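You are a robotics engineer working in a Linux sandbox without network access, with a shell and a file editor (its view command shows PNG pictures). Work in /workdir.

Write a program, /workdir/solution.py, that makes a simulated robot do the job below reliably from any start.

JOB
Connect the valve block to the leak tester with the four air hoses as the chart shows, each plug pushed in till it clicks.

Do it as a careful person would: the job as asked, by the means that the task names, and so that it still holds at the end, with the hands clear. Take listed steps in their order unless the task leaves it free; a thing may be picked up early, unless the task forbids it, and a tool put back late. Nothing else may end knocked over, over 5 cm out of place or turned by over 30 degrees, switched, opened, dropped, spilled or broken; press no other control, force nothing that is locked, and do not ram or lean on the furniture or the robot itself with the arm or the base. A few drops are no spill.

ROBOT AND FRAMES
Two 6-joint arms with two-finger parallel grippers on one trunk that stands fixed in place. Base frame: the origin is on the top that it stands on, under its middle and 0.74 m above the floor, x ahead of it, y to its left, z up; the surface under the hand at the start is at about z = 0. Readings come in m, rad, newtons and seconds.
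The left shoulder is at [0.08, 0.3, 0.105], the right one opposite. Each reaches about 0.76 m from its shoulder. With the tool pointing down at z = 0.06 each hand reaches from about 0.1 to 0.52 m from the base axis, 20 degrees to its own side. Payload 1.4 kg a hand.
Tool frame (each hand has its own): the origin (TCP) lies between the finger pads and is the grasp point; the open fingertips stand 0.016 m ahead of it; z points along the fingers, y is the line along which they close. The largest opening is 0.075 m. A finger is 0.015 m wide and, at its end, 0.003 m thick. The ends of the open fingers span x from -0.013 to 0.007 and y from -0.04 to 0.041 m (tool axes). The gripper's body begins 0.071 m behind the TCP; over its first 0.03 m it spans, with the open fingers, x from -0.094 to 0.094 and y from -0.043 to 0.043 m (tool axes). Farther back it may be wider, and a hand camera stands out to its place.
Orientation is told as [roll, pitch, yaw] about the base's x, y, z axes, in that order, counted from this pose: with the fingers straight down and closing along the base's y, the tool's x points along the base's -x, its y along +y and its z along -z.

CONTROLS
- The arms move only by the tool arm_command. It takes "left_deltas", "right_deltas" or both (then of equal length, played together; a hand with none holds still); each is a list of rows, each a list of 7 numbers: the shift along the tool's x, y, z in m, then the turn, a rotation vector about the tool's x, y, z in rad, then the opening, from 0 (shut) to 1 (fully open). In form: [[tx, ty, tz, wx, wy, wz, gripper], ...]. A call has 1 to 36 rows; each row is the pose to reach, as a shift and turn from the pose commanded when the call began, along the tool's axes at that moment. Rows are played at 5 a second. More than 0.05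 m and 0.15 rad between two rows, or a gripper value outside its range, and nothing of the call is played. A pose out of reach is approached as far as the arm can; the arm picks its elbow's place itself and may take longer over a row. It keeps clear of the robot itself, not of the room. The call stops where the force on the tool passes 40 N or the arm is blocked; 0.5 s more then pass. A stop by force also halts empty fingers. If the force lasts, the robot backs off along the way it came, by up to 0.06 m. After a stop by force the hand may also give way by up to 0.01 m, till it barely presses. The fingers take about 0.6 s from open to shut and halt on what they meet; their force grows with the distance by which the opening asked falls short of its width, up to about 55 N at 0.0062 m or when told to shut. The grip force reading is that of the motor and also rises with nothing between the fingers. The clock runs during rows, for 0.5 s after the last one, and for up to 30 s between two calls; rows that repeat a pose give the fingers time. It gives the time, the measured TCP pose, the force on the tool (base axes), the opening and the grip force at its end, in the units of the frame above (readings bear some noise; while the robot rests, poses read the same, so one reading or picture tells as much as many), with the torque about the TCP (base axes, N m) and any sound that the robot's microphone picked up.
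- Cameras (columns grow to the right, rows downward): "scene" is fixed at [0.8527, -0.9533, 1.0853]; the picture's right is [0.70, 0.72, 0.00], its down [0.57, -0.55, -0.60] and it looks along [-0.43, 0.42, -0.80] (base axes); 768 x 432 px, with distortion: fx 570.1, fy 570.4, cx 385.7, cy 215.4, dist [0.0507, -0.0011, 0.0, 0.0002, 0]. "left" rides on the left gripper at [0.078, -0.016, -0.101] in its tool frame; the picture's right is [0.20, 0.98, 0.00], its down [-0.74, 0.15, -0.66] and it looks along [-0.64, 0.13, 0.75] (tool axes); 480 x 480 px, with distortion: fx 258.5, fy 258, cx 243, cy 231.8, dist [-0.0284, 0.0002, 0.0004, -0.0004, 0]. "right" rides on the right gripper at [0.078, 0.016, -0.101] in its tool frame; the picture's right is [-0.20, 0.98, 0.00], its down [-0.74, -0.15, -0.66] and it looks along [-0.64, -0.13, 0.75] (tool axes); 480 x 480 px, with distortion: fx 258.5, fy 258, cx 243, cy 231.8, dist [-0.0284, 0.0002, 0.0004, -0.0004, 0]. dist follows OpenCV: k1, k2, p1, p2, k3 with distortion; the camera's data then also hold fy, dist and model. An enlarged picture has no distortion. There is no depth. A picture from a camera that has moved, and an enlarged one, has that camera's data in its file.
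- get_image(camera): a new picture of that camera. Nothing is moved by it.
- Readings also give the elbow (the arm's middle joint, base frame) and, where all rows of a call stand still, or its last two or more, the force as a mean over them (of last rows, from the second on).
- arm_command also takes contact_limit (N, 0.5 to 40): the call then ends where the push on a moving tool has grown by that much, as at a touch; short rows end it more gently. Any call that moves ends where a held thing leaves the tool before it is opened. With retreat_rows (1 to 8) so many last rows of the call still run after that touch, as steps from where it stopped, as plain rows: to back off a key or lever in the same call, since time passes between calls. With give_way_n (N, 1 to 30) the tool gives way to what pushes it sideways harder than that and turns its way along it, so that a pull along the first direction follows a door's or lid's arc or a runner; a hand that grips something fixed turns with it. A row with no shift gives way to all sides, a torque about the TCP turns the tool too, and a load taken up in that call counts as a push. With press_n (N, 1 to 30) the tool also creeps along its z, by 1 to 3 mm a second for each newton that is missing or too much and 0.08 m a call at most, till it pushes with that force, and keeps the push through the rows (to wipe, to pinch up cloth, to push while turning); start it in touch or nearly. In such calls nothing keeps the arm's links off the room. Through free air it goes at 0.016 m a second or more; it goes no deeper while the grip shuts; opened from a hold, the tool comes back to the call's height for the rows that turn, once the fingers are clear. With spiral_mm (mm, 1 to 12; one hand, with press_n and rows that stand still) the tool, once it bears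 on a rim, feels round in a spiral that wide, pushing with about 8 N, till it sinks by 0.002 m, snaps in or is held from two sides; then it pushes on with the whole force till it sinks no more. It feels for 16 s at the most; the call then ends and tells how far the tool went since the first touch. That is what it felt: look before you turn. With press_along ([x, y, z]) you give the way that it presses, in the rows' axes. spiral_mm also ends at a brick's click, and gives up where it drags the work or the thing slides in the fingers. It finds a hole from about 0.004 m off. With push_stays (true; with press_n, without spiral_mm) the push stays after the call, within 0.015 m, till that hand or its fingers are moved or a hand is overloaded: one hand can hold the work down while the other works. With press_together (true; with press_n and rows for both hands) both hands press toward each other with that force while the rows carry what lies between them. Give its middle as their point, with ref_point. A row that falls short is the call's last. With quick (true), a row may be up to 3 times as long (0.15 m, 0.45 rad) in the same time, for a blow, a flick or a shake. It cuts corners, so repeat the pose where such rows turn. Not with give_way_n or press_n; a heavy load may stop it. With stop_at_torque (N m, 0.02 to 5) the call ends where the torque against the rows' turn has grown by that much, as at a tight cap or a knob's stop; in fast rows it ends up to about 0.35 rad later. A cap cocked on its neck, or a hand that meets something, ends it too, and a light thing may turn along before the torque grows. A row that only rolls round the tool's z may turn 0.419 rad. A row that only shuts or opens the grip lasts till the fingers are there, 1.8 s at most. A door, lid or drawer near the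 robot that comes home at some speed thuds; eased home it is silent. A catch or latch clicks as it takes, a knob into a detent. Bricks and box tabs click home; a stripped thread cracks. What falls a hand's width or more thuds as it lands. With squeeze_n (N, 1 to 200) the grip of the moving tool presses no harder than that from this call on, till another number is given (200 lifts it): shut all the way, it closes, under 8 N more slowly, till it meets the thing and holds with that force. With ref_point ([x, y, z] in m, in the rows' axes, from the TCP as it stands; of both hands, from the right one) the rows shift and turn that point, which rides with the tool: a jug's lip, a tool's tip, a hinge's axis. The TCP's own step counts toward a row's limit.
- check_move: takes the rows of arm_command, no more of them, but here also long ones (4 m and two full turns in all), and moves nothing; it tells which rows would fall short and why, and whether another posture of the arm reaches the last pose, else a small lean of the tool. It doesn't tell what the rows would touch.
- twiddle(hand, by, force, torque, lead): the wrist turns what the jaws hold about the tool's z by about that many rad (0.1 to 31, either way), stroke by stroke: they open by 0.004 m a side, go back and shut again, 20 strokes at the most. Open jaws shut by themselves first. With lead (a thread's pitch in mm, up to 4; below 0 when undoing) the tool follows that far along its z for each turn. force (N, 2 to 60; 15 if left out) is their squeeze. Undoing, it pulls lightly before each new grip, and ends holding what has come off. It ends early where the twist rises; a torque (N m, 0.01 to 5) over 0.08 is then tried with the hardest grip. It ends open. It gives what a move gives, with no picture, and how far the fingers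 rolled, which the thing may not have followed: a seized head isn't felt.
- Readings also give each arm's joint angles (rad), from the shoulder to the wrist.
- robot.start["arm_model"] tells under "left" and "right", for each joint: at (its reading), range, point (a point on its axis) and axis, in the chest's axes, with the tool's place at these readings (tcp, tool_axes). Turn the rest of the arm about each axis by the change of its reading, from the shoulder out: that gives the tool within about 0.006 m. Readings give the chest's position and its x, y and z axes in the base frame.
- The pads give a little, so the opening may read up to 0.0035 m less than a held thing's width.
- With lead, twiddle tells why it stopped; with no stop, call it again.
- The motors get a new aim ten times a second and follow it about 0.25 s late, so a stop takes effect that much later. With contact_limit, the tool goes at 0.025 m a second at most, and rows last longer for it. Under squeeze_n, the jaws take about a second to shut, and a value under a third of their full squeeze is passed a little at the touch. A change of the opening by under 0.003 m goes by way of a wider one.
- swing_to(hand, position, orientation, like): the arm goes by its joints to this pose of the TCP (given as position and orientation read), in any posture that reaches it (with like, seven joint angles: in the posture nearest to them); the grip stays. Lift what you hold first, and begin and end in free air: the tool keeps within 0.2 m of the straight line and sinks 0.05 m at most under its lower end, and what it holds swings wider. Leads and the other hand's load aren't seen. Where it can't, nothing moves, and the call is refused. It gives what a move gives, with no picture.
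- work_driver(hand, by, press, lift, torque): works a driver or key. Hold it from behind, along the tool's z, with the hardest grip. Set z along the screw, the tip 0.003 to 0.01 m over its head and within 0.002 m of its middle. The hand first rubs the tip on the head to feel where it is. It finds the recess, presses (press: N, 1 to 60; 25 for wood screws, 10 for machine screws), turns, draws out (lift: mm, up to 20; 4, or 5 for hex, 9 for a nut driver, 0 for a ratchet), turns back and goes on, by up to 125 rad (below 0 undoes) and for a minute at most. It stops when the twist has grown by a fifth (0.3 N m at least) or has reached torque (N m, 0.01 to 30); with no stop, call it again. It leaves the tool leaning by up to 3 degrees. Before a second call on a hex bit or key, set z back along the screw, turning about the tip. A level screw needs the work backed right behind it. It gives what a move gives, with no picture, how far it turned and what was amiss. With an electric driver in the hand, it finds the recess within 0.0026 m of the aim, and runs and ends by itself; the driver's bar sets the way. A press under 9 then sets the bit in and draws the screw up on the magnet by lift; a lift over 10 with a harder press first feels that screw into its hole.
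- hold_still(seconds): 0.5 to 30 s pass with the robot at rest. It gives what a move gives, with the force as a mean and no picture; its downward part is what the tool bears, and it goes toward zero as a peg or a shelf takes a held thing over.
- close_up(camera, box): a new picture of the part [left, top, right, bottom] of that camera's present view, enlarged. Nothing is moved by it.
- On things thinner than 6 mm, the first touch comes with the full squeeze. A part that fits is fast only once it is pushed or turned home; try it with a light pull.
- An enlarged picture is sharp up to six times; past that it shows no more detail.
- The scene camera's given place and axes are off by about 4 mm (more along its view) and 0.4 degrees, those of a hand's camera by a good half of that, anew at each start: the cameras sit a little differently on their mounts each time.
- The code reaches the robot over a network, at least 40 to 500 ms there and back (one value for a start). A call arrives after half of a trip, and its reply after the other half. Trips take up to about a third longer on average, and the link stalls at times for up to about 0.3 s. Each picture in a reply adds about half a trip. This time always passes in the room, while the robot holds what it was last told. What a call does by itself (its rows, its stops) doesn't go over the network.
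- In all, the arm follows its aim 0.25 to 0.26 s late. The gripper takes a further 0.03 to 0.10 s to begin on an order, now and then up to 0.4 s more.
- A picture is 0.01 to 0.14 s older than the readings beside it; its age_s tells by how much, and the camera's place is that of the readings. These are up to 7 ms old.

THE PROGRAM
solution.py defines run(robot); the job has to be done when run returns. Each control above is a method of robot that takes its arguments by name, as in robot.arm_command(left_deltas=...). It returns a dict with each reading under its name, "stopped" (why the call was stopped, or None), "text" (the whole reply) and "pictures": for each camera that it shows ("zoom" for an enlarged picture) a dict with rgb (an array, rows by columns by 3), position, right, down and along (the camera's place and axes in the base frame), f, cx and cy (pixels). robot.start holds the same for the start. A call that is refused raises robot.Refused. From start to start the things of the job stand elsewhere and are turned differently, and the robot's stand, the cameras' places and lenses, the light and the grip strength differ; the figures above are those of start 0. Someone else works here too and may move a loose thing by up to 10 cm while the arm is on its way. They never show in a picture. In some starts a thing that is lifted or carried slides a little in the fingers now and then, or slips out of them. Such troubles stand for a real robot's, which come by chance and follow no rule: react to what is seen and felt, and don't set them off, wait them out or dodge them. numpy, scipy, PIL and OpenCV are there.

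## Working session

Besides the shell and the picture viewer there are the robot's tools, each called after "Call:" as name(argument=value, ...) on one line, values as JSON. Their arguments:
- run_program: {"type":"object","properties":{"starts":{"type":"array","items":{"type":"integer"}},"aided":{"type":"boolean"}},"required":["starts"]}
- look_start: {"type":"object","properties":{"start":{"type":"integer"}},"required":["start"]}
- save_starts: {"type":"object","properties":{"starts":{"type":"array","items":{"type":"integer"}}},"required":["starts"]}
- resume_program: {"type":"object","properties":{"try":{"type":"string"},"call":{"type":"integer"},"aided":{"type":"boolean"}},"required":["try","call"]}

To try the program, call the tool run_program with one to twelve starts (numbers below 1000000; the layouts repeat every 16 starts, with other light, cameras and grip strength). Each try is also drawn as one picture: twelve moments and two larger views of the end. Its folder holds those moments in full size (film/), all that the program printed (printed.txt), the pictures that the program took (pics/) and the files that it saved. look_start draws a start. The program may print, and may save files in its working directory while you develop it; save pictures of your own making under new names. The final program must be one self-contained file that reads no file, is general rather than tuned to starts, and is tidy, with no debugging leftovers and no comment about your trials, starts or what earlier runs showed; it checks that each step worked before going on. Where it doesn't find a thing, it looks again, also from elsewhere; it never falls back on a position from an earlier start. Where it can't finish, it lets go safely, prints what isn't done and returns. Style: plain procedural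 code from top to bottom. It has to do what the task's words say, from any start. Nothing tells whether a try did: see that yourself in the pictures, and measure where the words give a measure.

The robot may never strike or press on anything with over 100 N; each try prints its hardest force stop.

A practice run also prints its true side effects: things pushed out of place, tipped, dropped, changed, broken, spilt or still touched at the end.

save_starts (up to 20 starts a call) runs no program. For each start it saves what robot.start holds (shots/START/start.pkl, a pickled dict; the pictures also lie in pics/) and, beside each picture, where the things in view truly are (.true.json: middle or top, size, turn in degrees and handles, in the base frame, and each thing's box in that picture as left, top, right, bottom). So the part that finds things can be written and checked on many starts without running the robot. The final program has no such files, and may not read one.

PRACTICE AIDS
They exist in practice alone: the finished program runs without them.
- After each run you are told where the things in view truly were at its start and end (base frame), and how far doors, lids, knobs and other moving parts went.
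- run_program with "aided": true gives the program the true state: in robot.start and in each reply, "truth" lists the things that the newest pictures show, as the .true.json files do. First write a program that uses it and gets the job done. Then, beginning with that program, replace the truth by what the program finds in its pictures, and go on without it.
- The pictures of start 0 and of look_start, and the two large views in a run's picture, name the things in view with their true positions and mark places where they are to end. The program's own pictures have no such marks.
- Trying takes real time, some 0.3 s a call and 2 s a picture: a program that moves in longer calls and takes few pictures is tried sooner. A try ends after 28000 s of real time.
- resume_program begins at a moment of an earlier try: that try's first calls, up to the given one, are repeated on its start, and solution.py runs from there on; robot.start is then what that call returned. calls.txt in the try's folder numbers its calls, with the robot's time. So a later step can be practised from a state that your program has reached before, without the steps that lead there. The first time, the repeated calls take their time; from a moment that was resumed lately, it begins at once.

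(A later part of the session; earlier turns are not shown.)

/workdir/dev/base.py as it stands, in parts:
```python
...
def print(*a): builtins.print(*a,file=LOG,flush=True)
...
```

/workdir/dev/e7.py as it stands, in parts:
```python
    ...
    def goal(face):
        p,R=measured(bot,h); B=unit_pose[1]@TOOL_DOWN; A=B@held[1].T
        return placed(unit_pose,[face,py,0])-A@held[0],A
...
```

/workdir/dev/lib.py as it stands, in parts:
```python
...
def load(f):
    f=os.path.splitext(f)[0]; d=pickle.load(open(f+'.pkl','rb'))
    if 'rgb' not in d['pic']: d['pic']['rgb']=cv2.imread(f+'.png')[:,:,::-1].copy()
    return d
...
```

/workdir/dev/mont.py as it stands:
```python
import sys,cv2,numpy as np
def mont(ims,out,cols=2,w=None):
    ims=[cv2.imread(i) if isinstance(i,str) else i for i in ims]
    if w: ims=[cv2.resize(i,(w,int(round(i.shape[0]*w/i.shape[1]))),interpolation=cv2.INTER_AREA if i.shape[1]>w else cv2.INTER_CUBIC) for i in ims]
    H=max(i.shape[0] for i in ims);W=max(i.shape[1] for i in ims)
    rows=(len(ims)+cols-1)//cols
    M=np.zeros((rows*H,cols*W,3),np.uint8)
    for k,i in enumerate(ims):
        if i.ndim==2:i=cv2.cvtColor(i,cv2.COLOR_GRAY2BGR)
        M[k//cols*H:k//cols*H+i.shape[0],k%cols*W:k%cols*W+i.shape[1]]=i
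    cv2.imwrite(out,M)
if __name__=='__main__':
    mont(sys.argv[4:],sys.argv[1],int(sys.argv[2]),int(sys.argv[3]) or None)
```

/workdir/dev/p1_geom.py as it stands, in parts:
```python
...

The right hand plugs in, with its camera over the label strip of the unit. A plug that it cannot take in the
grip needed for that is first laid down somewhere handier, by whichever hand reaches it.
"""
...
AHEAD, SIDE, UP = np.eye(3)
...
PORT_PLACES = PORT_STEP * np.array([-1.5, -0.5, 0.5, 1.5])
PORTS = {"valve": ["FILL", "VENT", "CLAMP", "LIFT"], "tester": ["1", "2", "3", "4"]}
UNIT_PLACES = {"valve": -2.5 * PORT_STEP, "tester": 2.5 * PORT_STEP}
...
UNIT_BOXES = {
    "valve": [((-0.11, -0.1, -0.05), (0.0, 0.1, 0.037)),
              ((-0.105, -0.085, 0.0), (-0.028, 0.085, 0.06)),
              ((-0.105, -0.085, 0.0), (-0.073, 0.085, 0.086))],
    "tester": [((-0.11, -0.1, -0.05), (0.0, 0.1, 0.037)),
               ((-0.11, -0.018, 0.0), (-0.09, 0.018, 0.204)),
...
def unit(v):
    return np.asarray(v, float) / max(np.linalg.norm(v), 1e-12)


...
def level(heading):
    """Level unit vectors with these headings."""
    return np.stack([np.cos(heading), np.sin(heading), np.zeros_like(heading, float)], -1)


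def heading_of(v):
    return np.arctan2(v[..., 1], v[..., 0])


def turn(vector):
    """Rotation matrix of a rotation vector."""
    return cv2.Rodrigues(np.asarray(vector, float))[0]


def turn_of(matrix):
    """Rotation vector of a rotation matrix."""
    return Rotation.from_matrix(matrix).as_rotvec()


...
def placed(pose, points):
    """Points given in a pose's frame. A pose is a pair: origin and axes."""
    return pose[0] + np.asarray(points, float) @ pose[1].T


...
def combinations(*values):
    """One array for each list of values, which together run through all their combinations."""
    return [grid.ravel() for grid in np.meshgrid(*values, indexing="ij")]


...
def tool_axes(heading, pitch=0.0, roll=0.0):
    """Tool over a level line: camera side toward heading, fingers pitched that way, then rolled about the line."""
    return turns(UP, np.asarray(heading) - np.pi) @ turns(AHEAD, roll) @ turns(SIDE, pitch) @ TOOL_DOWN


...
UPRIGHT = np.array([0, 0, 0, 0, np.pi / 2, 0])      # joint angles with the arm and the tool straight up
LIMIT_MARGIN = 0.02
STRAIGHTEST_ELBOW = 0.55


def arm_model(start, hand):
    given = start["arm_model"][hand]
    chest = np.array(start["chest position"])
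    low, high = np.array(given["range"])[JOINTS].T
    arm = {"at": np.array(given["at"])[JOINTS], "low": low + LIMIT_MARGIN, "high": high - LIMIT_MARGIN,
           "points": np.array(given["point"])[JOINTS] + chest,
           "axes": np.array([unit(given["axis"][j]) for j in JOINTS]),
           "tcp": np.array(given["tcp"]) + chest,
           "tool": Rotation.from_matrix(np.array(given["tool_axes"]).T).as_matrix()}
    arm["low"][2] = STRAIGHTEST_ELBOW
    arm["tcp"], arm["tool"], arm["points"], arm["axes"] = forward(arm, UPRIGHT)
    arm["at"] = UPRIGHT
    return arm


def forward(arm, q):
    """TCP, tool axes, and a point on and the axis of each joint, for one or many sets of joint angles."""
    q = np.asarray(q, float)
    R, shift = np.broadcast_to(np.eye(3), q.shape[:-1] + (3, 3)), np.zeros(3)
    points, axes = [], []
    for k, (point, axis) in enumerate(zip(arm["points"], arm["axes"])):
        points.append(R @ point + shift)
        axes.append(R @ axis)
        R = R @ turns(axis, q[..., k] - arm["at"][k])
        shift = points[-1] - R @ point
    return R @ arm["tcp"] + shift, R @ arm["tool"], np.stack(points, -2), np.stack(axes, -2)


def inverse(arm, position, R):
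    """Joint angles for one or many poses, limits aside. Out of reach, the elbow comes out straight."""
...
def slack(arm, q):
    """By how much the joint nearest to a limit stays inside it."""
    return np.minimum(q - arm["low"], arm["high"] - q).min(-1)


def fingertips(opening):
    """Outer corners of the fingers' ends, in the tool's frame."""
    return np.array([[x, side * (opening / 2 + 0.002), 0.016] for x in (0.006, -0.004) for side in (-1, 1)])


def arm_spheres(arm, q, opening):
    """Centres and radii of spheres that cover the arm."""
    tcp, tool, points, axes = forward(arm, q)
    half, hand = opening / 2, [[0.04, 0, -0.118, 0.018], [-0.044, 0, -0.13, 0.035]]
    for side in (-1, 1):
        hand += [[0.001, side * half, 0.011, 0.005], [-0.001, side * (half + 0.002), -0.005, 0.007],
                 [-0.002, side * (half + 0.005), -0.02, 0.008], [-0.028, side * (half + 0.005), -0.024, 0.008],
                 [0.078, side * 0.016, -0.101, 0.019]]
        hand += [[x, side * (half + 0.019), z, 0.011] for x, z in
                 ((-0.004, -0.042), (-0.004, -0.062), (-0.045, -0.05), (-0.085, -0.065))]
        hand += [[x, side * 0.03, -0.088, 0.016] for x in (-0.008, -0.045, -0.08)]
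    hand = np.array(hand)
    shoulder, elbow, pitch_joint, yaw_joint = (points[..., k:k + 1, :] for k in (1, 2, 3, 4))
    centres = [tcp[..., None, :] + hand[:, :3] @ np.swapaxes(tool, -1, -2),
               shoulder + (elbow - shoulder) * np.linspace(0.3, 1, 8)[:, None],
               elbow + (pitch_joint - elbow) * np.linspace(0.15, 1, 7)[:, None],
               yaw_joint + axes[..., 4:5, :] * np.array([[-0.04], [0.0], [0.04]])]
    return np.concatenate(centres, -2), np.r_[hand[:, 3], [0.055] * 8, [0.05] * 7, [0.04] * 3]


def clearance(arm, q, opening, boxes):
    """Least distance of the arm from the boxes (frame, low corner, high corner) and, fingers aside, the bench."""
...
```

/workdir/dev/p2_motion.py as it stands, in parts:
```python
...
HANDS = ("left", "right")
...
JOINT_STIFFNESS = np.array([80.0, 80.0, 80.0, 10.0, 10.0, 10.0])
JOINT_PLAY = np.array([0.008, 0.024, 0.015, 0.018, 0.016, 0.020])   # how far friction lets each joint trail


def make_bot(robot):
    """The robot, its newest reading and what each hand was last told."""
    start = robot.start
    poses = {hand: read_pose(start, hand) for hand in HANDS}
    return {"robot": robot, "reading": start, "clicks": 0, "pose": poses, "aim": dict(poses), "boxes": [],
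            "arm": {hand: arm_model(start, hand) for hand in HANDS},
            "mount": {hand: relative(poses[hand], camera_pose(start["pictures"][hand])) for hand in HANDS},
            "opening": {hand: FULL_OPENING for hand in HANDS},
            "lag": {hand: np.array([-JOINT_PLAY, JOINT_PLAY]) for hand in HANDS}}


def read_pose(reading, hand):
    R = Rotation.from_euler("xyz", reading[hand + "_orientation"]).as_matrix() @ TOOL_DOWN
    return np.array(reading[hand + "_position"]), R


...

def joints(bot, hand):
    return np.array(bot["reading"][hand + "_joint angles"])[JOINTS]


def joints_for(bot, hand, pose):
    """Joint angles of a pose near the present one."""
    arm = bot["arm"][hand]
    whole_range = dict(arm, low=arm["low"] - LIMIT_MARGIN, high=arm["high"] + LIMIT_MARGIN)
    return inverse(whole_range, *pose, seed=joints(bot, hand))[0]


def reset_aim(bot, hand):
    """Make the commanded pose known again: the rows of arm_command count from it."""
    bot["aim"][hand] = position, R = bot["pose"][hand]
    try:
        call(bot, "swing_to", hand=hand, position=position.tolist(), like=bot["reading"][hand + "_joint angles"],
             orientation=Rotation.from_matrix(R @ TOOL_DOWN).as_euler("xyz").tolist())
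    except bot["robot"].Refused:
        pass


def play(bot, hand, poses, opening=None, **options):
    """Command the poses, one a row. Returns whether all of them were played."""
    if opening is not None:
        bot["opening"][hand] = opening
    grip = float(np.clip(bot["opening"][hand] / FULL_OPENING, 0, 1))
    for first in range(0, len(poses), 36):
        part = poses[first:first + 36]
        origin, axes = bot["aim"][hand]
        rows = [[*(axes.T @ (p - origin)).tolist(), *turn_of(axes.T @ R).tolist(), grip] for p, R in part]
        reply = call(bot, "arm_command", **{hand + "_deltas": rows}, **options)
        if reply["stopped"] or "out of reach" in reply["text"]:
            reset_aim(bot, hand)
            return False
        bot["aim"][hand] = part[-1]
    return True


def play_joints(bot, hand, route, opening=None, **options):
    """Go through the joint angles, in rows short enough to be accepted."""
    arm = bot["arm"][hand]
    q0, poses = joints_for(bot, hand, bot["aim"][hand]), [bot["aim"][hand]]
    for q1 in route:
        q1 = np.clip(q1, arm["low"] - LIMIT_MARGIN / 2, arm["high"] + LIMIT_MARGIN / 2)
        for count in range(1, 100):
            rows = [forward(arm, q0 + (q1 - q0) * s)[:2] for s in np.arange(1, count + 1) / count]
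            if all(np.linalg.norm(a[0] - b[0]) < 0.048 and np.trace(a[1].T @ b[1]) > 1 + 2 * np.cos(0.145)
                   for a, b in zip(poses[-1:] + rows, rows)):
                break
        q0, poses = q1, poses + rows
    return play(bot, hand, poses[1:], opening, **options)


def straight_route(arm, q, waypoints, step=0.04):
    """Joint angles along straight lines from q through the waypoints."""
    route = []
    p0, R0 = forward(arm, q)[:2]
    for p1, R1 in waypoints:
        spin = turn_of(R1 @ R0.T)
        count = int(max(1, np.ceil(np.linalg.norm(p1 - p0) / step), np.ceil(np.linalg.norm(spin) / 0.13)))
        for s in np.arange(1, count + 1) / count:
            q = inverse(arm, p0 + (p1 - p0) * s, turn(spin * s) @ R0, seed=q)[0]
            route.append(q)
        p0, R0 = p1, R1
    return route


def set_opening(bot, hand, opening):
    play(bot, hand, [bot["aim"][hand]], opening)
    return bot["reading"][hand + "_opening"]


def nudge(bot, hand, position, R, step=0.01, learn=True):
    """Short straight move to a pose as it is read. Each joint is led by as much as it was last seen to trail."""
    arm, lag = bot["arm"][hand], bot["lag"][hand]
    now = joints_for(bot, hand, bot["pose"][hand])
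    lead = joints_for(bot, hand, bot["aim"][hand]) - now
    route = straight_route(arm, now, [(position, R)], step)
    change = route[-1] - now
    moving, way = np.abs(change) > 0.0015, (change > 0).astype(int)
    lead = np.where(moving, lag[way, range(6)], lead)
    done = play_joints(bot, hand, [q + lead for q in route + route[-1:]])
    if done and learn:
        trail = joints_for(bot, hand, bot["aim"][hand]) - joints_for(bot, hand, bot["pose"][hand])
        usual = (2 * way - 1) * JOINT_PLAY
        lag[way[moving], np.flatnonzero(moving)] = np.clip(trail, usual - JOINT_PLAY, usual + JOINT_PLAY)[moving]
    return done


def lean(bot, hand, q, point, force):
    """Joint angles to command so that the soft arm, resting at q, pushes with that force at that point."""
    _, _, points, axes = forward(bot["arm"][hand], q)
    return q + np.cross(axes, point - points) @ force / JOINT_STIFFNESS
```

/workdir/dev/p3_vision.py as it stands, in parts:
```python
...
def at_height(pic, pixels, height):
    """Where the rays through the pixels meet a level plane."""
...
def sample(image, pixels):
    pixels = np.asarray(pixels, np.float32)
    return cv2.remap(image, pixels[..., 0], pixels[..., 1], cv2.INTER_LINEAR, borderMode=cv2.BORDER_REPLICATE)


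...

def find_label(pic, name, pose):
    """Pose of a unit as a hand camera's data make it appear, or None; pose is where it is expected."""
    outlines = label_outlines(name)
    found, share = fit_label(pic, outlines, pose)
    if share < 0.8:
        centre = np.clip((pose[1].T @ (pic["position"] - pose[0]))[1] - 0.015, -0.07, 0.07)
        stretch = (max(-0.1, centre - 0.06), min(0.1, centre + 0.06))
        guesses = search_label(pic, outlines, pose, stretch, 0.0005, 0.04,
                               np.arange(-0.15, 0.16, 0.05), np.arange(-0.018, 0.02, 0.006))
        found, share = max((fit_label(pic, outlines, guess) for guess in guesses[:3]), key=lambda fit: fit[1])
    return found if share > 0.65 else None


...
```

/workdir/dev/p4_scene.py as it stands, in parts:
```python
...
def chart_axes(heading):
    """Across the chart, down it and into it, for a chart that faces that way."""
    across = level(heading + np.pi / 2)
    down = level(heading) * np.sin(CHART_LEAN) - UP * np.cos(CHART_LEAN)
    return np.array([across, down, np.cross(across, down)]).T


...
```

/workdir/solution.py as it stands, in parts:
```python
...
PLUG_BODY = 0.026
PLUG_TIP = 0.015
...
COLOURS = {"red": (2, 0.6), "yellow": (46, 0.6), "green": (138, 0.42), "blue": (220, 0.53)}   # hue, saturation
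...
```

View /workdir/view/a.png

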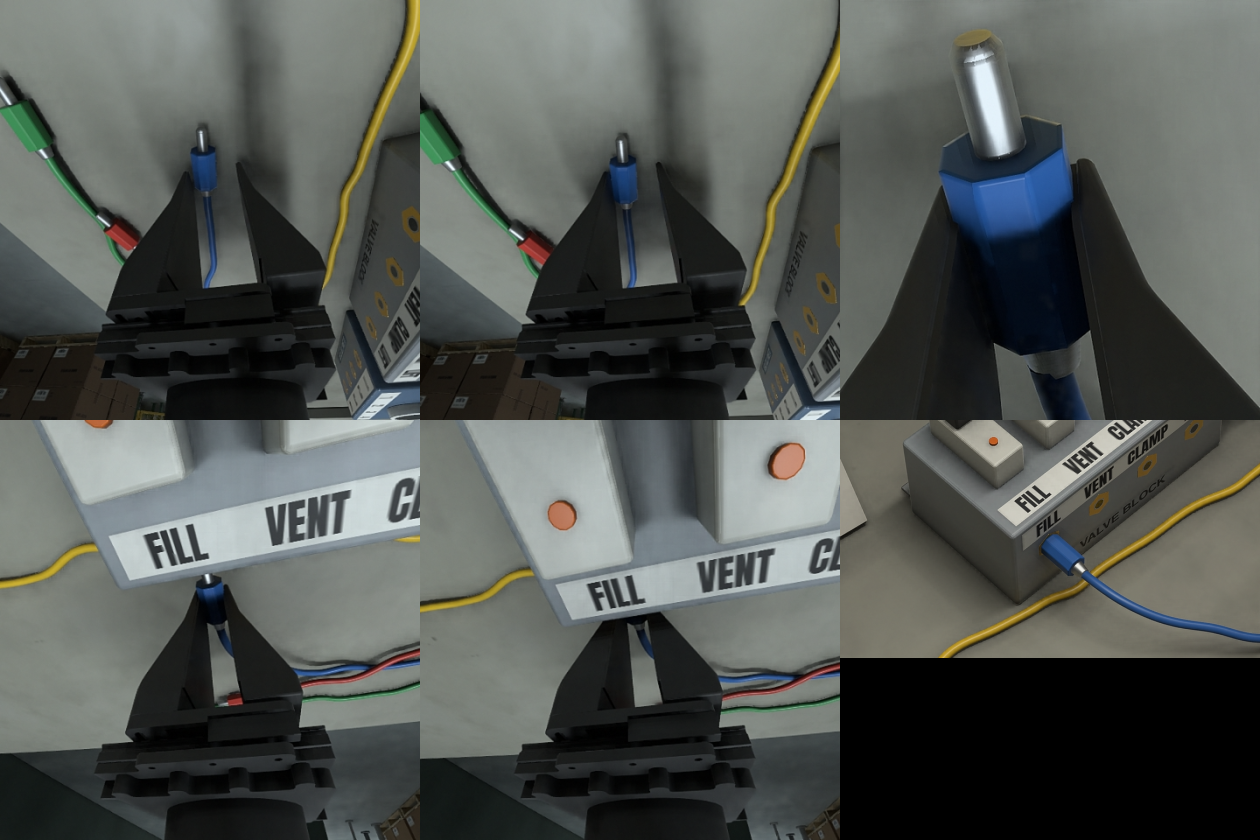

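```bash
cd /workdir/dev; python3 - <<'E'
import re
s=open('p1_geom.py').read()
s=s.replace('''The right hand plugs in, with its camera over the label strip of the unit. A plug that it cannot take in the
grip needed for that is first laid down somewhere handier, by whichever hand reaches it.''','''A hand plugs in with its camera over the label strip of the unit. A plug that cannot be taken in the grip
needed for that is first laid down somewhere handier, by whichever hand reaches it.''')
s=s.replace('''           "tcp": np.array(given["tcp"]) + chest,
''','''           "tcp": np.array(given["tcp"]) + chest, "camera": [0.078, 0.016 if hand == "right" else -0.016, -0.101],
''')
s=s.replace('''    half, hand = opening / 2, [[0.04, 0, -0.118, 0.018], [-0.044, 0, -0.13, 0.035]]
''','''    half, hand = opening / 2, [arm["camera"] + [0.019], [0.04, 0, -0.118, 0.018], [-0.044, 0, -0.13, 0.035]]
''')
s=s.replace('''[-0.028, side * (half + 0.005), -0.024, 0.008],
                 [0.078, side * 0.016, -0.101, 0.019]]''','''[-0.028, side * (half + 0.005), -0.024, 0.008]]''')
s=s.replace('''def fingertips(opening):
    """Outer corners of the fingers' ends, in the tool's frame."""
    return np.array([[x, side * (opening / 2 + 0.002), 0.016] for x in (0.006, -0.004) for side in (-1, 1)])
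''','''def fingertip_drop(R, opening):
    """How far the lowest corner of the fingers' ends lies below the TCP."""
    return np.maximum(-0.006 * R[..., 2, 0], 0.004 * R[..., 2, 0]) + (opening / 2 + 0.002) * np.abs(R[..., 2, 1]) \\
        - 0.016 * R[..., 2, 2]
''')
open('p1_geom.py','w').write(s)
E
cat > p5_plan.py <<'E'
# ---------------------------------------------------------------- planning

PLUG_WIDTH = 0.015
HOSE_WIDTH = 0.0065
HOSE_REACH = 0.48       # how far from its fastened end the free end of a hose is laid
FACE_AHEAD = 0.015      # of the TCP, for the front face of a well gripped plug
GRIP_PITCH = {"left": 0.0, "right": 0.02}
RELEASE_OPENING = 0.024
STAND_OFF = 0.04        # of a plug's tip before its port
HOVER = 0.05
PUSH = 18.0


def shortfall(value, wanted):
    """0 where the value is as large as wanted, rising to 1 as it falls to zero."""
    return np.maximum(1 - value / wanted, 0) ** 2


def unit_pose(bot, name):
    return placed(bot["row"], SIDE * UNIT_PLACES[name]), bot["row"][1]


def port_pose(pose, index):
    return placed(pose, SIDE * PORT_PLACES[index]), pose[1]


def obstacles(bot):
    """Boxes round the chart, the units and the plugs that are in."""
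    boxes = [(unit_pose(bot, name), *np.array(box)) for name in PORTS for box in UNIT_BOXES[name]] if bot["row"] else []
    boxes += [(port_pose(unit_pose(bot, name), index), np.array([0, -0.0075, -0.0075]), np.array([0.05, 0.0075, 0.0075]))
              for name, index in bot["done"]]
    if bot["chart"]:
        boxes.append((bot["chart"], np.array([-0.21, -0.171, 0.0]), np.array([0.21, 0.129, 0.02])))
    return boxes


def plugging_pose(port, tip, pitch, roll, gap):
    """Tool pose that brings a plug's tip, given in the tool's frame, that far in front of a port."""
    R = port[1] @ tool_axes(np.pi, pitch, roll)
    return placed(port, AHEAD * gap) - R @ tip, R


def plan_plugging(bot, hand, name, index, pitch):
    """Cost and roll about the port's axis of the best way to push in a plug gripped at that pitch, or None."""
    arm, port, rolls = bot["arm"][hand], port_pose(unit_pose(bot, name), index), np.radians(np.arange(-60, 31, 2.5))
    tip = np.array([FACE_AHEAD, 0, 0.009]) + PLUG_TIP * np.array([np.cos(pitch), 0, np.sin(pitch)])
    far, home = (inverse(arm, *plugging_pose(port, tip, pitch, rolls, gap)) for gap in (STAND_OFF, -PLUG_TIP))
    room = np.minimum(slack(arm, far), slack(arm, home))
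    headroom = slack(arm, lean(arm, home, port[0], port[1] @ AHEAD * -PUSH)) + 0.15
    clear = clearance(arm, np.array([far, home]), RELEASE_OPENING, obstacles(bot)).min(0) + 0.003
    cost = shortfall(room, 0.35) + shortfall(headroom, 0.3) + shortfall(clear, 0.012) + 0.3 * rolls ** 2
    cost[(room < 0.05) | (headroom < 0) | (clear < 0)] = np.inf
    return (cost.min(), rolls[cost.argmin()]) if np.isfinite(cost.min()) else None


def bench_pose(centre, R, opening):
    """Place of the TCP at which the fingers stand on the bench on both sides of centre."""
    ahead = FACE_AHEAD - PLUG_BODY / 2
    depth = (fingertip_drop(R, opening) - centre[..., 2] + ahead * R[..., 2, 0]) / -R[..., 2, 2]
    return centre - R[..., 0] * ahead - R[..., 2] * depth[..., None]


def hose_shown(bot, colours, points):
    """How much of these colours the last survey saw at the points."""
    cells = (points[..., :2] - BENCH[0]) / MAP_CELL
    shown = sample(np.max([bot["map"][colour] for colour in colours], axis=0), cells.reshape(-1, cells.shape[-2], 2))
    return shown.reshape(cells.shape[:-1])


def plan_grip(bot, hand, thing, for_plugging):
    """The best way to take a thing (a plug, or a spot of a hose) off the bench, or None."""
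    arm, is_plug = bot["arm"][hand], thing["width"] == PLUG_WIDTH
    if for_plugging:
        choices = [0], np.radians(np.arange(-25, 26, 5)), [GRIP_PITCH[hand]], np.radians(np.arange(-20, 21, 5))
    else:
        rolls = np.arange(-35, 36, 5) if is_plug else np.arange(-15, 16, 5)
        choices = [0, np.pi], np.radians(np.arange(-40, 41, 10)), np.radians(np.arange(-35, 36, 5)), np.radians(rolls)
    flip, askew, pitch, roll, play = combinations(*choices, [0.009, 0.016])
    R = tool_axes(thing["heading"] + flip + askew, pitch, roll)
    opening = thing["width"] / np.cos(askew) + 0.018 * np.abs(np.tan(askew)) + play
    position = bench_pose(thing["centre"], R, opening)
    q, above = inverse(arm, position, R), inverse(arm, position + UP * HOVER, R)
    room = np.minimum(slack(arm, q), slack(arm, above) + 0.1)
    cost = (askew / 0.45) ** 2 + (roll / 0.4) ** 2 + (pitch / 0.6) ** 2 + 2 * shortfall(room, 0.25) + 0.4 * (play < 0.01)
    best = [k for k in np.argsort(cost) if room[k] > 0.1][:600]
    if not best:
        return None
    boxes, clear = obstacles(bot), np.zeros(len(best))
    for size in np.unique(opening[best]):
        same = opening[best] == size
        clear[same] = clearance(arm, np.array([q[best][same], above[best][same]]), size, boxes).min(0)
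    along, across = combinations(np.linspace(-0.008, 0.008, 5), np.linspace(-1, 1, 15))
    towards = heading_of(R[best, :, 1])[:, None]
    spots = thing["centre"] + level(towards) * (across * (opening[best, None] / 2 + 0.004))[..., None] \
        + level(towards + np.pi / 2) * along[:, None]
    others = [colour for colour in COLOURS if colour != thing["colour"]]
    crowding = np.minimum(8 * hose_shown(bot, others, spots).mean(1), 1)
    cost = np.where(clear > 0.002, cost[best] + 2 * shortfall(clear, 0.015) + 4 * crowding, np.inf)
    if not np.isfinite(cost.min()):
        return None
    k = best[cost.argmin()]
    return {"hand": hand, "thing": thing, "cost": cost.min(), "crowding": crowding[cost.argmin()],
            "pose": (position[k], R[k]), "opening": opening[k], "flip": flip[k], "pitch": pitch[k]}


E
cat > t23.py <<'E'
from lib import *
exec(open('p5_plan.py').read())
def lean(arm,q,point,force):
    _,_,P,A=forward(arm,q); return q+np.cross(A,point-P)@force/np.array([80,80,80,10,10,10.])
MAP_CELL=0.002
s=pickle.load(open('../shots/0/start.pkl','rb')); L=pickle.load(open('layouts.pkl','rb'))
print('pole',at_height(s['pictures']['scene'],[418,85],0))
bot={'arm':{h:arm_model(s,h) for h in HANDS},'row':(np.array([0.315,-0.3,0.045]),np.eye(3)),'done':[],'chart':None,'map':{c:np.zeros((10,10),np.float32) for c in COLOURS}}
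for h,n in(('left','tester'),('right','tester'),('right','valve')):
    for k in range(4):
        for done in ([],[(n,j) for j in range(4) if j!=k]):
            bot['done']=done
            print(h,PORTS[n][k],len(done),' '.join('%4.1f@%3d'%(p[0],np.degrees(p[1])) if p else '   -    ' for p in [plan_plugging(bot,h,n,k,np.radians(a)) for a in range(-8,13,2)]))
bot['done']=[]; t=time.time(); nd=0
for i in L:
    ch=L[i]['chart']; bot['chart']=None
    if ch:
        hd=np.radians(ch['yaw']-90); bot['chart']=(np.r_[np.array(ch['centre'][:2])+level(hd)[:2]*0.032,0.115],chart_axes(hd))
    out=[]
    for j,(c,p,hd) in enumerate(L[i]['plugs']):
        th={'centre':np.r_[p[:2]-level(hd)[:2]*0.004,0.0075],'heading':hd,'width':PLUG_WIDTH,'colour':c}
        h='right' if p[1]<-0.3 else 'left'; d=plan_grip(bot,h,th,True); f=[plan_grip(bot,hh,th,False) for hh in HANDS]
        nd+=d is not None
        out.append('%s(%d,%d) '%(c[0],p[0]*100,p[1]*100)+('D%.1f'%d['cost'] if d else ' '.join('%s%.1f'%(x['hand'][0],x['cost']) for x in f if x) or 'NONE'))
    print(i,' | '.join(out))
print(nd,time.time()-t)
E
python3 t23.py
```

```text
pole [-0.0136821   0.01539313  0.        ]
left 1 0    -        -      0.7@-50  0.5@-52  0.3@-55  0.3@-57  0.3@-57  0.4@-59  0.5@-59  1.0@-59    -    
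left 1 3    -        -      1.6@-45    -        -        -        -        -        -        -        -    
left 2 0  1.0@-42  0.7@-40  0.4@-40  0.2@-42  0.2@-45  0.2@-45  0.2@-47  0.2@-50  0.3@-52  0.3@-55  0.3@-57
left 2 3  1.0@-42  0.8@-40  0.7@-37  0.8@-40  1.0@-42  1.2@-42  1.7@-42    -        -        -        -    
left 3 0  0.5@-27  0.4@-29  0.2@-29  0.2@-32  0.1@-35  0.1@-37  0.1@-40  0.2@-42  0.2@-42  0.2@-45  0.2@-50
left 3 3  0.5@-27  0.4@-29  0.2@-29  0.3@-32  0.4@-32  0.5@-35  0.6@-37  0.8@-37  1.1@-40  1.7@-40    -    
left 4 0  0.2@-20  0.1@-20  0.1@-22  0.1@-25  0.1@-25  0.1@-27  0.1@-29  0.1@-32  0.1@-35  0.1@-37  0.2@-40
left 4 3  0.2@-20  0.1@-20  0.1@-22  0.1@-25  0.1@-25  0.1@-27  0.1@-29  0.1@-32  0.1@-35  0.1@-37  0.2@-40
right 1 0  0.1@  0  0.1@  7  0.1@ 12  0.1@ 14  0.1@ 17  0.2@ 20  0.3@ 20  0.4@ 20  0.6@ 20  0.9@ 17  1.1@ 17
right 1 3  0.1@  0  0.1@  7  0.1@ 12  0.1@ 14  0.1@ 17  0.2@ 20  0.3@ 20  0.4@ 20  0.6@ 20  0.9@ 17  1.1@ 17
right 2 0  0.4@ 17  0.2@ 14  0.1@ 14  0.0@ 12  0.1@ 17  0.1@ 25  0.1@ 27  0.2@ 29  0.3@ 29  0.5@ 29  0.7@ 29
right 2 3  0.4@ 17  0.2@ 14  0.1@ 14  0.0@ 12  0.1@ 17  0.1@ 22  0.1@ 22  0.2@ 22  0.3@ 22  0.5@ 22  0.7@ 25
right 3 0  0.1@  0  0.1@  0  0.1@  2  0.1@  5  0.0@ 14  0.0@ 17  0.1@ 22  0.1@ 27  0.1@ 29  0.2@ 29  0.3@ 29
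right 3 3  0.1@  0  0.1@  0  0.1@  2  0.1@  5  0.0@ 14  0.0@ 17  0.1@ 22  0.1@ 22  0.1@ 22  0.2@ 25  0.4@ 27
right 4 0  0.1@  0  0.1@  2  0.0@  5  0.0@  7  0.0@ 12  0.0@ 14  0.0@ 17  0.0@ 20  0.1@ 25  0.1@ 27  0.2@ 29
right 4 3  0.1@  0  0.1@  2  0.0@  5  0.0@  7  0.0@ 12  0.0@ 14  0.0@ 17  0.0@ 20  0.1@ 22  0.1@ 25  0.2@ 29
right FILL 0  2.3@ 25  0.8@  5  0.5@  2  0.3@  0  0.2@ -5  0.1@-10  0.0@-14  0.0@-20  0.1@-25  0.1@-27  0.1@-32
right FILL 3  2.3@ 25  0.8@  5  0.5@  2  0.3@  0  0.2@ -5  0.1@-10  0.0@-14  0.0@-20  0.1@-22  0.1@-22  0.2@-25
right VENT 0    -      0.8@  5  0.5@  5  0.3@  0  0.2@ -2  0.1@-10  0.1@-14  0.1@-22  0.1@-29  0.2@-35  0.3@-35
right VENT 3    -      0.8@  5  0.5@  5  0.3@  0  0.2@ -2  0.1@-10  0.1@-14  0.1@-22  0.1@-22  0.2@-25  0.4@-27
right CLAMP 0  1.0@-42  0.7@-45  0.4@-45  0.3@-45  0.2@-42  0.2@-42  0.2@-37  0.2@-35  0.3@-32  0.5@-32  0.7@-29
right CLAMP 3  1.0@-42  0.8@  7  0.5@  5  0.3@  2  0.2@ -2  0.2@ -7  0.2@-14  0.2@-22  0.3@-22  0.5@-22  0.7@-25
right LIFT 0  0.1@-14  0.1@-14  0.1@-12  0.1@-14  0.1@-17  0.2@-20  0.3@-20  0.4@-20  0.6@-20  0.9@-17  1.1@-17
right LIFT 3  0.1@-14  0.1@-14  0.1@-12  0.1@-14  0.1@-17  0.2@-20  0.3@-20  0.4@-20  0.6@-20  0.9@-17  1.1@-17
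0 r(51,-48) D0.5 | r(39,11) D0.0 | y(31,-71) r0.1 | y(35,-9) l1.6 r1.9 | g(52,-58) D0.5 | g(53,3) D0.9 | b(42,-52) D0.0 | b(46,8) D0.0
1 r(47,-70) D2.4 | r(53,-9) l1.5 r1.2 | y(41,-62) D1.0 | y(46,-1) D0.4 | g(53,-58) D1.0 | g(44,2) D0.2 | b(36,-51) D0.2 | b(39,10) D0.0
2 r(42,-49) D0.0 | r(53,10) D0.4 | y(39,-57) D0.7 | y(36,4) D0.0 | g(57,-43) D0.4 | g(41,14) D0.0 | b(46,-65) D0.8 | b(47,-3) D0.9
3 r(43,-56) D0.2 | r(43,5) D0.0 | y(48,-62) D1.1 | y(37,-2) D0.2 | g(50,-47) D0.1 | g(48,14) D0.0 | b(34,-49) D2.2 | b(33,12) D0.0
4 r(57,-65) r2.2 | r(57,-3) l1.3 | y(34,-75) r0.4 | y(35,-13) l1.6 r0.7 | g(45,-70) D1.1 | g(50,-8) l1.1 r1.2 | b(44,-55) D0.6 | b(39,6) D0.0
5 r(58,-69) r3.0 | r(57,-7) l2.2 r2.5 | y(35,-60) D0.5 | y(43,0) D0.2 | g(46,-63) D0.7 | g(49,-1) D0.9 | b(34,-54) D2.3 | b(36,7) D0.0
6 r(55,-70) r2.3 | r(57,-8) l2.2 r1.6 | y(41,-71) r0.6 | y(37,-9) l0.4 r0.6 | g(33,-69) D0.6 | g(43,-8) D1.0 | b(44,-54) D0.2 | b(48,7) D0.2
7 r(55,-61) D1.9 | r(60,0) l1.3 | y(39,-63) D0.7 | y(33,-1) D1.3 | g(48,-48) D0.1 | g(45,13) D0.0 | b(34,-53) r0.1 | b(38,8) D0.0
8 r(44,-70) D1.1 | r(56,-10) l1.9 r1.2 | y(38,-61) D0.6 | y(39,0) D0.0 | g(42,-64) D0.7 | g(50,-3) D0.8 | b(48,-64) D1.1 | b(46,-2) D0.8
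9 r(46,-55) D1.0 | r(46,6) D0.1 | y(35,-58) D0.6 | g(47,-64) D0.6 | g(54,-2) l1.0 | b(43,-62) D0.4 | b(47,0) D0.4
10 r(46,-65) D0.2 | r(54,-4) l1.1 | y(52,-73) r2.2 | y(37,-16) l1.6 r0.0 | g(34,-46) D1.6 | g(47,12) D0.0 | b(33,-60) D0.1 | b(32,0) D0.4
11 r(43,-49) D0.0 | r(58,10) D0.8 | y(36,-75) r0.6 | y(37,-13) l0.8 r0.4 | g(48,-57) D0.1 | g(52,3) D1.2 | b(33,-63) D0.2 | b(47,-3) D0.7
12 r(48,-67) D1.3 | r(50,-5) l0.7 r2.2 | y(38,-59) D0.6 | y(40,1) D0.2 | g(52,-47) D0.0 | g(44,12) D0.0 | b(44,-66) D0.8 | b(35,-6) l0.5 r0.1
13 r(55,-69) r2.0 | r(58,-7) l2.1 r2.7 | y(44,-57) D1.5 | y(31,2) D0.1 | g(35,-68) r0.1 | g(47,-8) D1.0 | b(44,-49) D0.2 | b(32,10) D0.0
14 r(47,-75) r1.5 | r(48,-13) l1.5 r0.2 | y(32,-58) D1.2 | y(34,3) D0.0 | g(52,-56) D0.5 | g(50,5) D0.4 | b(44,-61) D1.0 | b(46,0) D0.4
15 r(59,-72) NONE | r(45,-12) l1.0 r0.1 | y(37,-70) r0.4 | y(34,-9) l2.2 | g(50,-63) D0.6 | g(51,-2) l0.7 | b(39,-62) D0.9 | b(46,-1) D0.4
92 15.173856735229492
```

```bash
cd /workdir/dev; cp p2_motion.py old_p2.py; python3 - <<'E'
s=open('p2_motion.py').read()
s=s.replace('''    """The robot, its newest reading and what each hand was last told."""
    start = robot.start
    poses = {hand: read_pose(start, hand) for hand in HANDS}
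    return {"robot": robot, "reading": start, "clicks": 0, "pose": poses, "aim": dict(poses), "boxes": [],
''','''    """The robot, its newest reading, what each hand was last told, and what is known of the bench."""
    start = robot.start
    poses = {hand: read_pose(start, hand) for hand in HANDS}
    return {"robot": robot, "reading": start, "clicks": 0, "pose": poses, "aim": dict(poses),
            "row": None, "chart": None, "done": {}, "scene shift": np.zeros(3),
''')
a=s.index('def joints(bot'); b=s.index('def reset_aim')
s=s[:a]+s[b:]
s=s.replace('''    q0, poses = joints_for(bot, hand, bot["aim"][hand]), [bot["aim"][hand]]
    for q1 in route:
        q1 = np.clip(q1, arm["low"] - LIMIT_MARGIN / 2, arm["high"] + LIMIT_MARGIN / 2)
''','''    q0, poses = inverse(arm, *bot["aim"][hand]), [bot["aim"][hand]]
    for q1 in np.clip(route, arm["low"] - ELBOW_RESERVE, arm["high"]):
''')
s=s.replace("def play_joints(bot, hand, route, opening=None, **options):","def play_joints(bot, hand, route, opening=None):").replace("return play(bot, hand, poses[1:], opening, **options)","return play(bot, hand, poses[1:], opening)")
s=s.replace("def play(bot, hand, poses, opening=None, **options):","def play(bot, hand, poses, opening=None):").replace(''': rows}, **options)''',''': rows})''')
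a=s.index('def straight_route'); b=s.index('def set_opening')
s=s[:a]+'''def straight_route(arm, start, goal, step):
    """Joint angles along the straight line from one pose to another."""
    spin = turn_of(goal[1] @ start[1].T)
    count = int(max(1, np.ceil(np.linalg.norm(goal[0] - start[0]) / step), np.ceil(np.linalg.norm(spin) / 0.13)))
    return [inverse(arm, start[0] + (goal[0] - start[0]) * s, turn(spin * s) @ start[1])
            for s in np.arange(1, count + 1) / count]


'''+s[b:]
s=s.replace('''    now = joints_for(bot, hand, bot["pose"][hand])
    lead = joints_for(bot, hand, bot["aim"][hand]) - now
    route = straight_route(arm, now, [(position, R)], step)
''','''    now = inverse(arm, *bot["pose"][hand])
    lead = inverse(arm, *bot["aim"][hand]) - now
    route = straight_route(arm, bot["pose"][hand], (position, R), step)
''')
s=s.replace('''trail = joints_for(bot, hand, bot["aim"][hand]) - joints_for(bot, hand, bot["pose"][hand])''','''trail = inverse(arm, *bot["aim"][hand]) - inverse(arm, *bot["pose"][hand])''')
s=s.replace('''def lean(bot, hand, q, point, force):''','''def lean(arm, q, point, force):''').replace('''forward(bot["arm"][hand], q)
    return q + np.cross''','''forward(arm, q)
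    return q + np.cross''')
s=s.replace('''# how far friction lets each joint trail
''','''# how far friction lets each joint trail
PARKED = np.array([0, -0.55, 1.95, 1.45, np.pi / 2, 0])
''')
s+='''def travel(bot, hand, goal, opening=None):
    """Go to these joint angles through free air, by the shortest of many routes that keeps off everything."""
    arm, random = bot["arm"][hand], np.random.default_rng(0)
    start, daring = inverse(arm, *bot["aim"][hand]), np.linspace(0, 1, 240)[:, None, None]
    shares = (1 - daring) * [[1 / 3], [2 / 3]] + daring * np.sort(random.uniform(size=(240, 2, 6)), axis=1)
    detours = daring * random.uniform([-0.2, -0.8, -0.5, -0.3, 0, 0], [0.2, 0.1, 0.4, 0.3, 0, 0], (240, 2, 6))
    vias = np.clip(start + (goal - start) * shares + detours, arm["low"], arm["high"])
    corners = np.concatenate([start + 0 * daring, vias, goal + 0 * daring], axis=1)
    q = np.array([np.interp(np.linspace(0, 3, 28), range(4), weights) for weights in np.eye(4)]).T @ corners
    tcp = forward(arm, q)[0]
    clear = clearance(arm, q, max(opening or 0, bot["opening"][hand], PLUG_WIDTH), obstacles(bot))
    clear = np.minimum(clear, tcp[..., 2] - 0.04)
    wanted = np.minimum(0.035, np.minimum(*[clear[0, k] + 0.25 * np.linalg.norm(tcp - tcp[0, k], axis=-1)
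                                            for k in (0, -1)]))
    length = np.linalg.norm(np.diff(tcp, axis=1), axis=-1).sum(1) + 0.1 * np.abs(np.diff(q, axis=1)).max(-1).sum(1)
    best = np.argmin(length + 30 * np.maximum(wanted - clear, 0).max(1))
    if clear[best].min() < min(0, *clear[0, [0, -1]]) - 0.003:
        return False
    return play_joints(bot, hand, corners[best, 1:], opening)


def park(bot, hand):
    return np.abs(inverse(bot["arm"][hand], *bot["aim"][hand]) - PARKED).max() < 0.05 or travel(bot, hand, PARKED)


'''
open('p2_motion.py','w').write(s)
s=open('p1_geom.py').read()
s=s.replace('''LIMIT_MARGIN = 0.02
STRAIGHTEST_ELBOW = 0.55
''','''LIMIT_MARGIN = 0.015
STRAIGHTEST_ELBOW = 0.55
ELBOW_RESERVE = np.array([0, 0, 0.12, 0, 0, 0])     # left out of plans, for corrections
''')
s=s.replace("[0.055] * 8","[0.068] * 8")
open('p1_geom.py','w').write(s)
s=open('p3_vision.py').read()
s=s.replace('''def find_label(pic, name, pose):
    """Pose of a unit as a hand camera's data make it appear, or None; pose is where it is expected."""''','''def find_label(pic, name, pose, near):
    """Pose of a unit as a hand camera's data make it appear, or None. It is expected at pose, the hand at near."""''')
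s=s.replace('''        centre = np.clip((pose[1].T @ (pic["position"] - pose[0]))[1] - 0.015, -0.07, 0.07)
''','''        centre = np.clip(((0.6 * near + 0.4 * pic["position"] - pose[0]) @ pose[1])[1], -0.06, 0.06)
''')
open('p3_vision.py','w').write(s)
E
cat > t24.py <<'E'
from lib import *
s=pickle.load(open('../shots/0/start.pkl','rb')); arm=arm_model(s,'right')
row=np.array([0.315,-0.3,0.045])
boxes=[((row+SIDE*UNIT_PLACES['tester'],np.eye(3)),np.array(lo),np.array(hi)) for lo,hi in UNIT_BOXES['tester'][1:]]
print(clearance(arm,np.array([.386,.63,1.2,1.2,1.57,0]),0.03,boxes))
print(forward(arm,PARKED)[0])
for i in range(16):
    s=pickle.load(open(f'../shots/{i}/start.pkl','rb')); print(i,s['left_position'],s['right_position'],np.round(s['pictures']['scene']['position'],2))
E
python3 t24.py
```

```text
-0.01970376426036085
[ 0.20015281 -0.30004044  0.18816874]
0 [0.3976, 0.293, 0.1083] [0.1874, -0.6307, 0.1167] [ 0.85 -0.95  1.09]
1 [0.3974, 0.2936, 0.1142] [0.1869, -0.6301, 0.1173] [ 0.7  -1.36  0.38]
2 [0.3975, 0.2932, 0.1133] [0.1867, -0.6294, 0.117] [ 1.12 -1.01  0.78]
3 [0.3978, 0.2935, 0.1148] [0.1865, -0.629, 0.1171] [ 0.78 -1.3   0.4 ]
4 [0.3976, 0.2935, 0.1134] [0.1876, -0.6307, 0.1168] [ 1.39 -1.07  1.09]
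5 [0.3986, 0.294, 0.1124] [0.3978, -0.2935, 0.1213] [ 0.97 -1.14  1.34]
6 [0.3982, 0.2935, 0.1134] [0.3983, -0.293, 0.1214] [ 0.76 -1.17  0.81]
7 [0.3972, 0.2939, 0.1067] [0.1861, -0.6279, 0.1178] [ 0.65 -1.25  0.76]
8 [0.3977, 0.2935, 0.1138] [0.1872, -0.6288, 0.1173] [ 0.46 -1.18  0.86]
9 [0.3966, 0.2936, 0.1131] [0.3986, -0.293, 0.1212] [ 0.75 -1.13  0.95]
10 [0.397, 0.2938, 0.114] [0.1877, -0.6298, 0.117] [ 1.15 -0.95  0.77]
11 [0.3972, 0.2922, 0.1138] [0.398, -0.2938, 0.1222] [ 0.83 -1.51  1.02]
12 [0.3974, 0.2935, 0.114] [0.1878, -0.6309, 0.1166] [ 0.66 -0.88  1.07]
13 [0.3974, 0.2938, 0.1136] [0.1878, -0.6296, 0.1166] [ 1.17 -1.19  1.06]
14 [0.3974, 0.2936, 0.1146] [0.1866, -0.631, 0.1173] [ 1.4  -0.91  1.12]
15 [0.3973, 0.2929, 0.1137] [0.1875, -0.6311, 0.1169] [ 0.89 -1.13  0.84]
```

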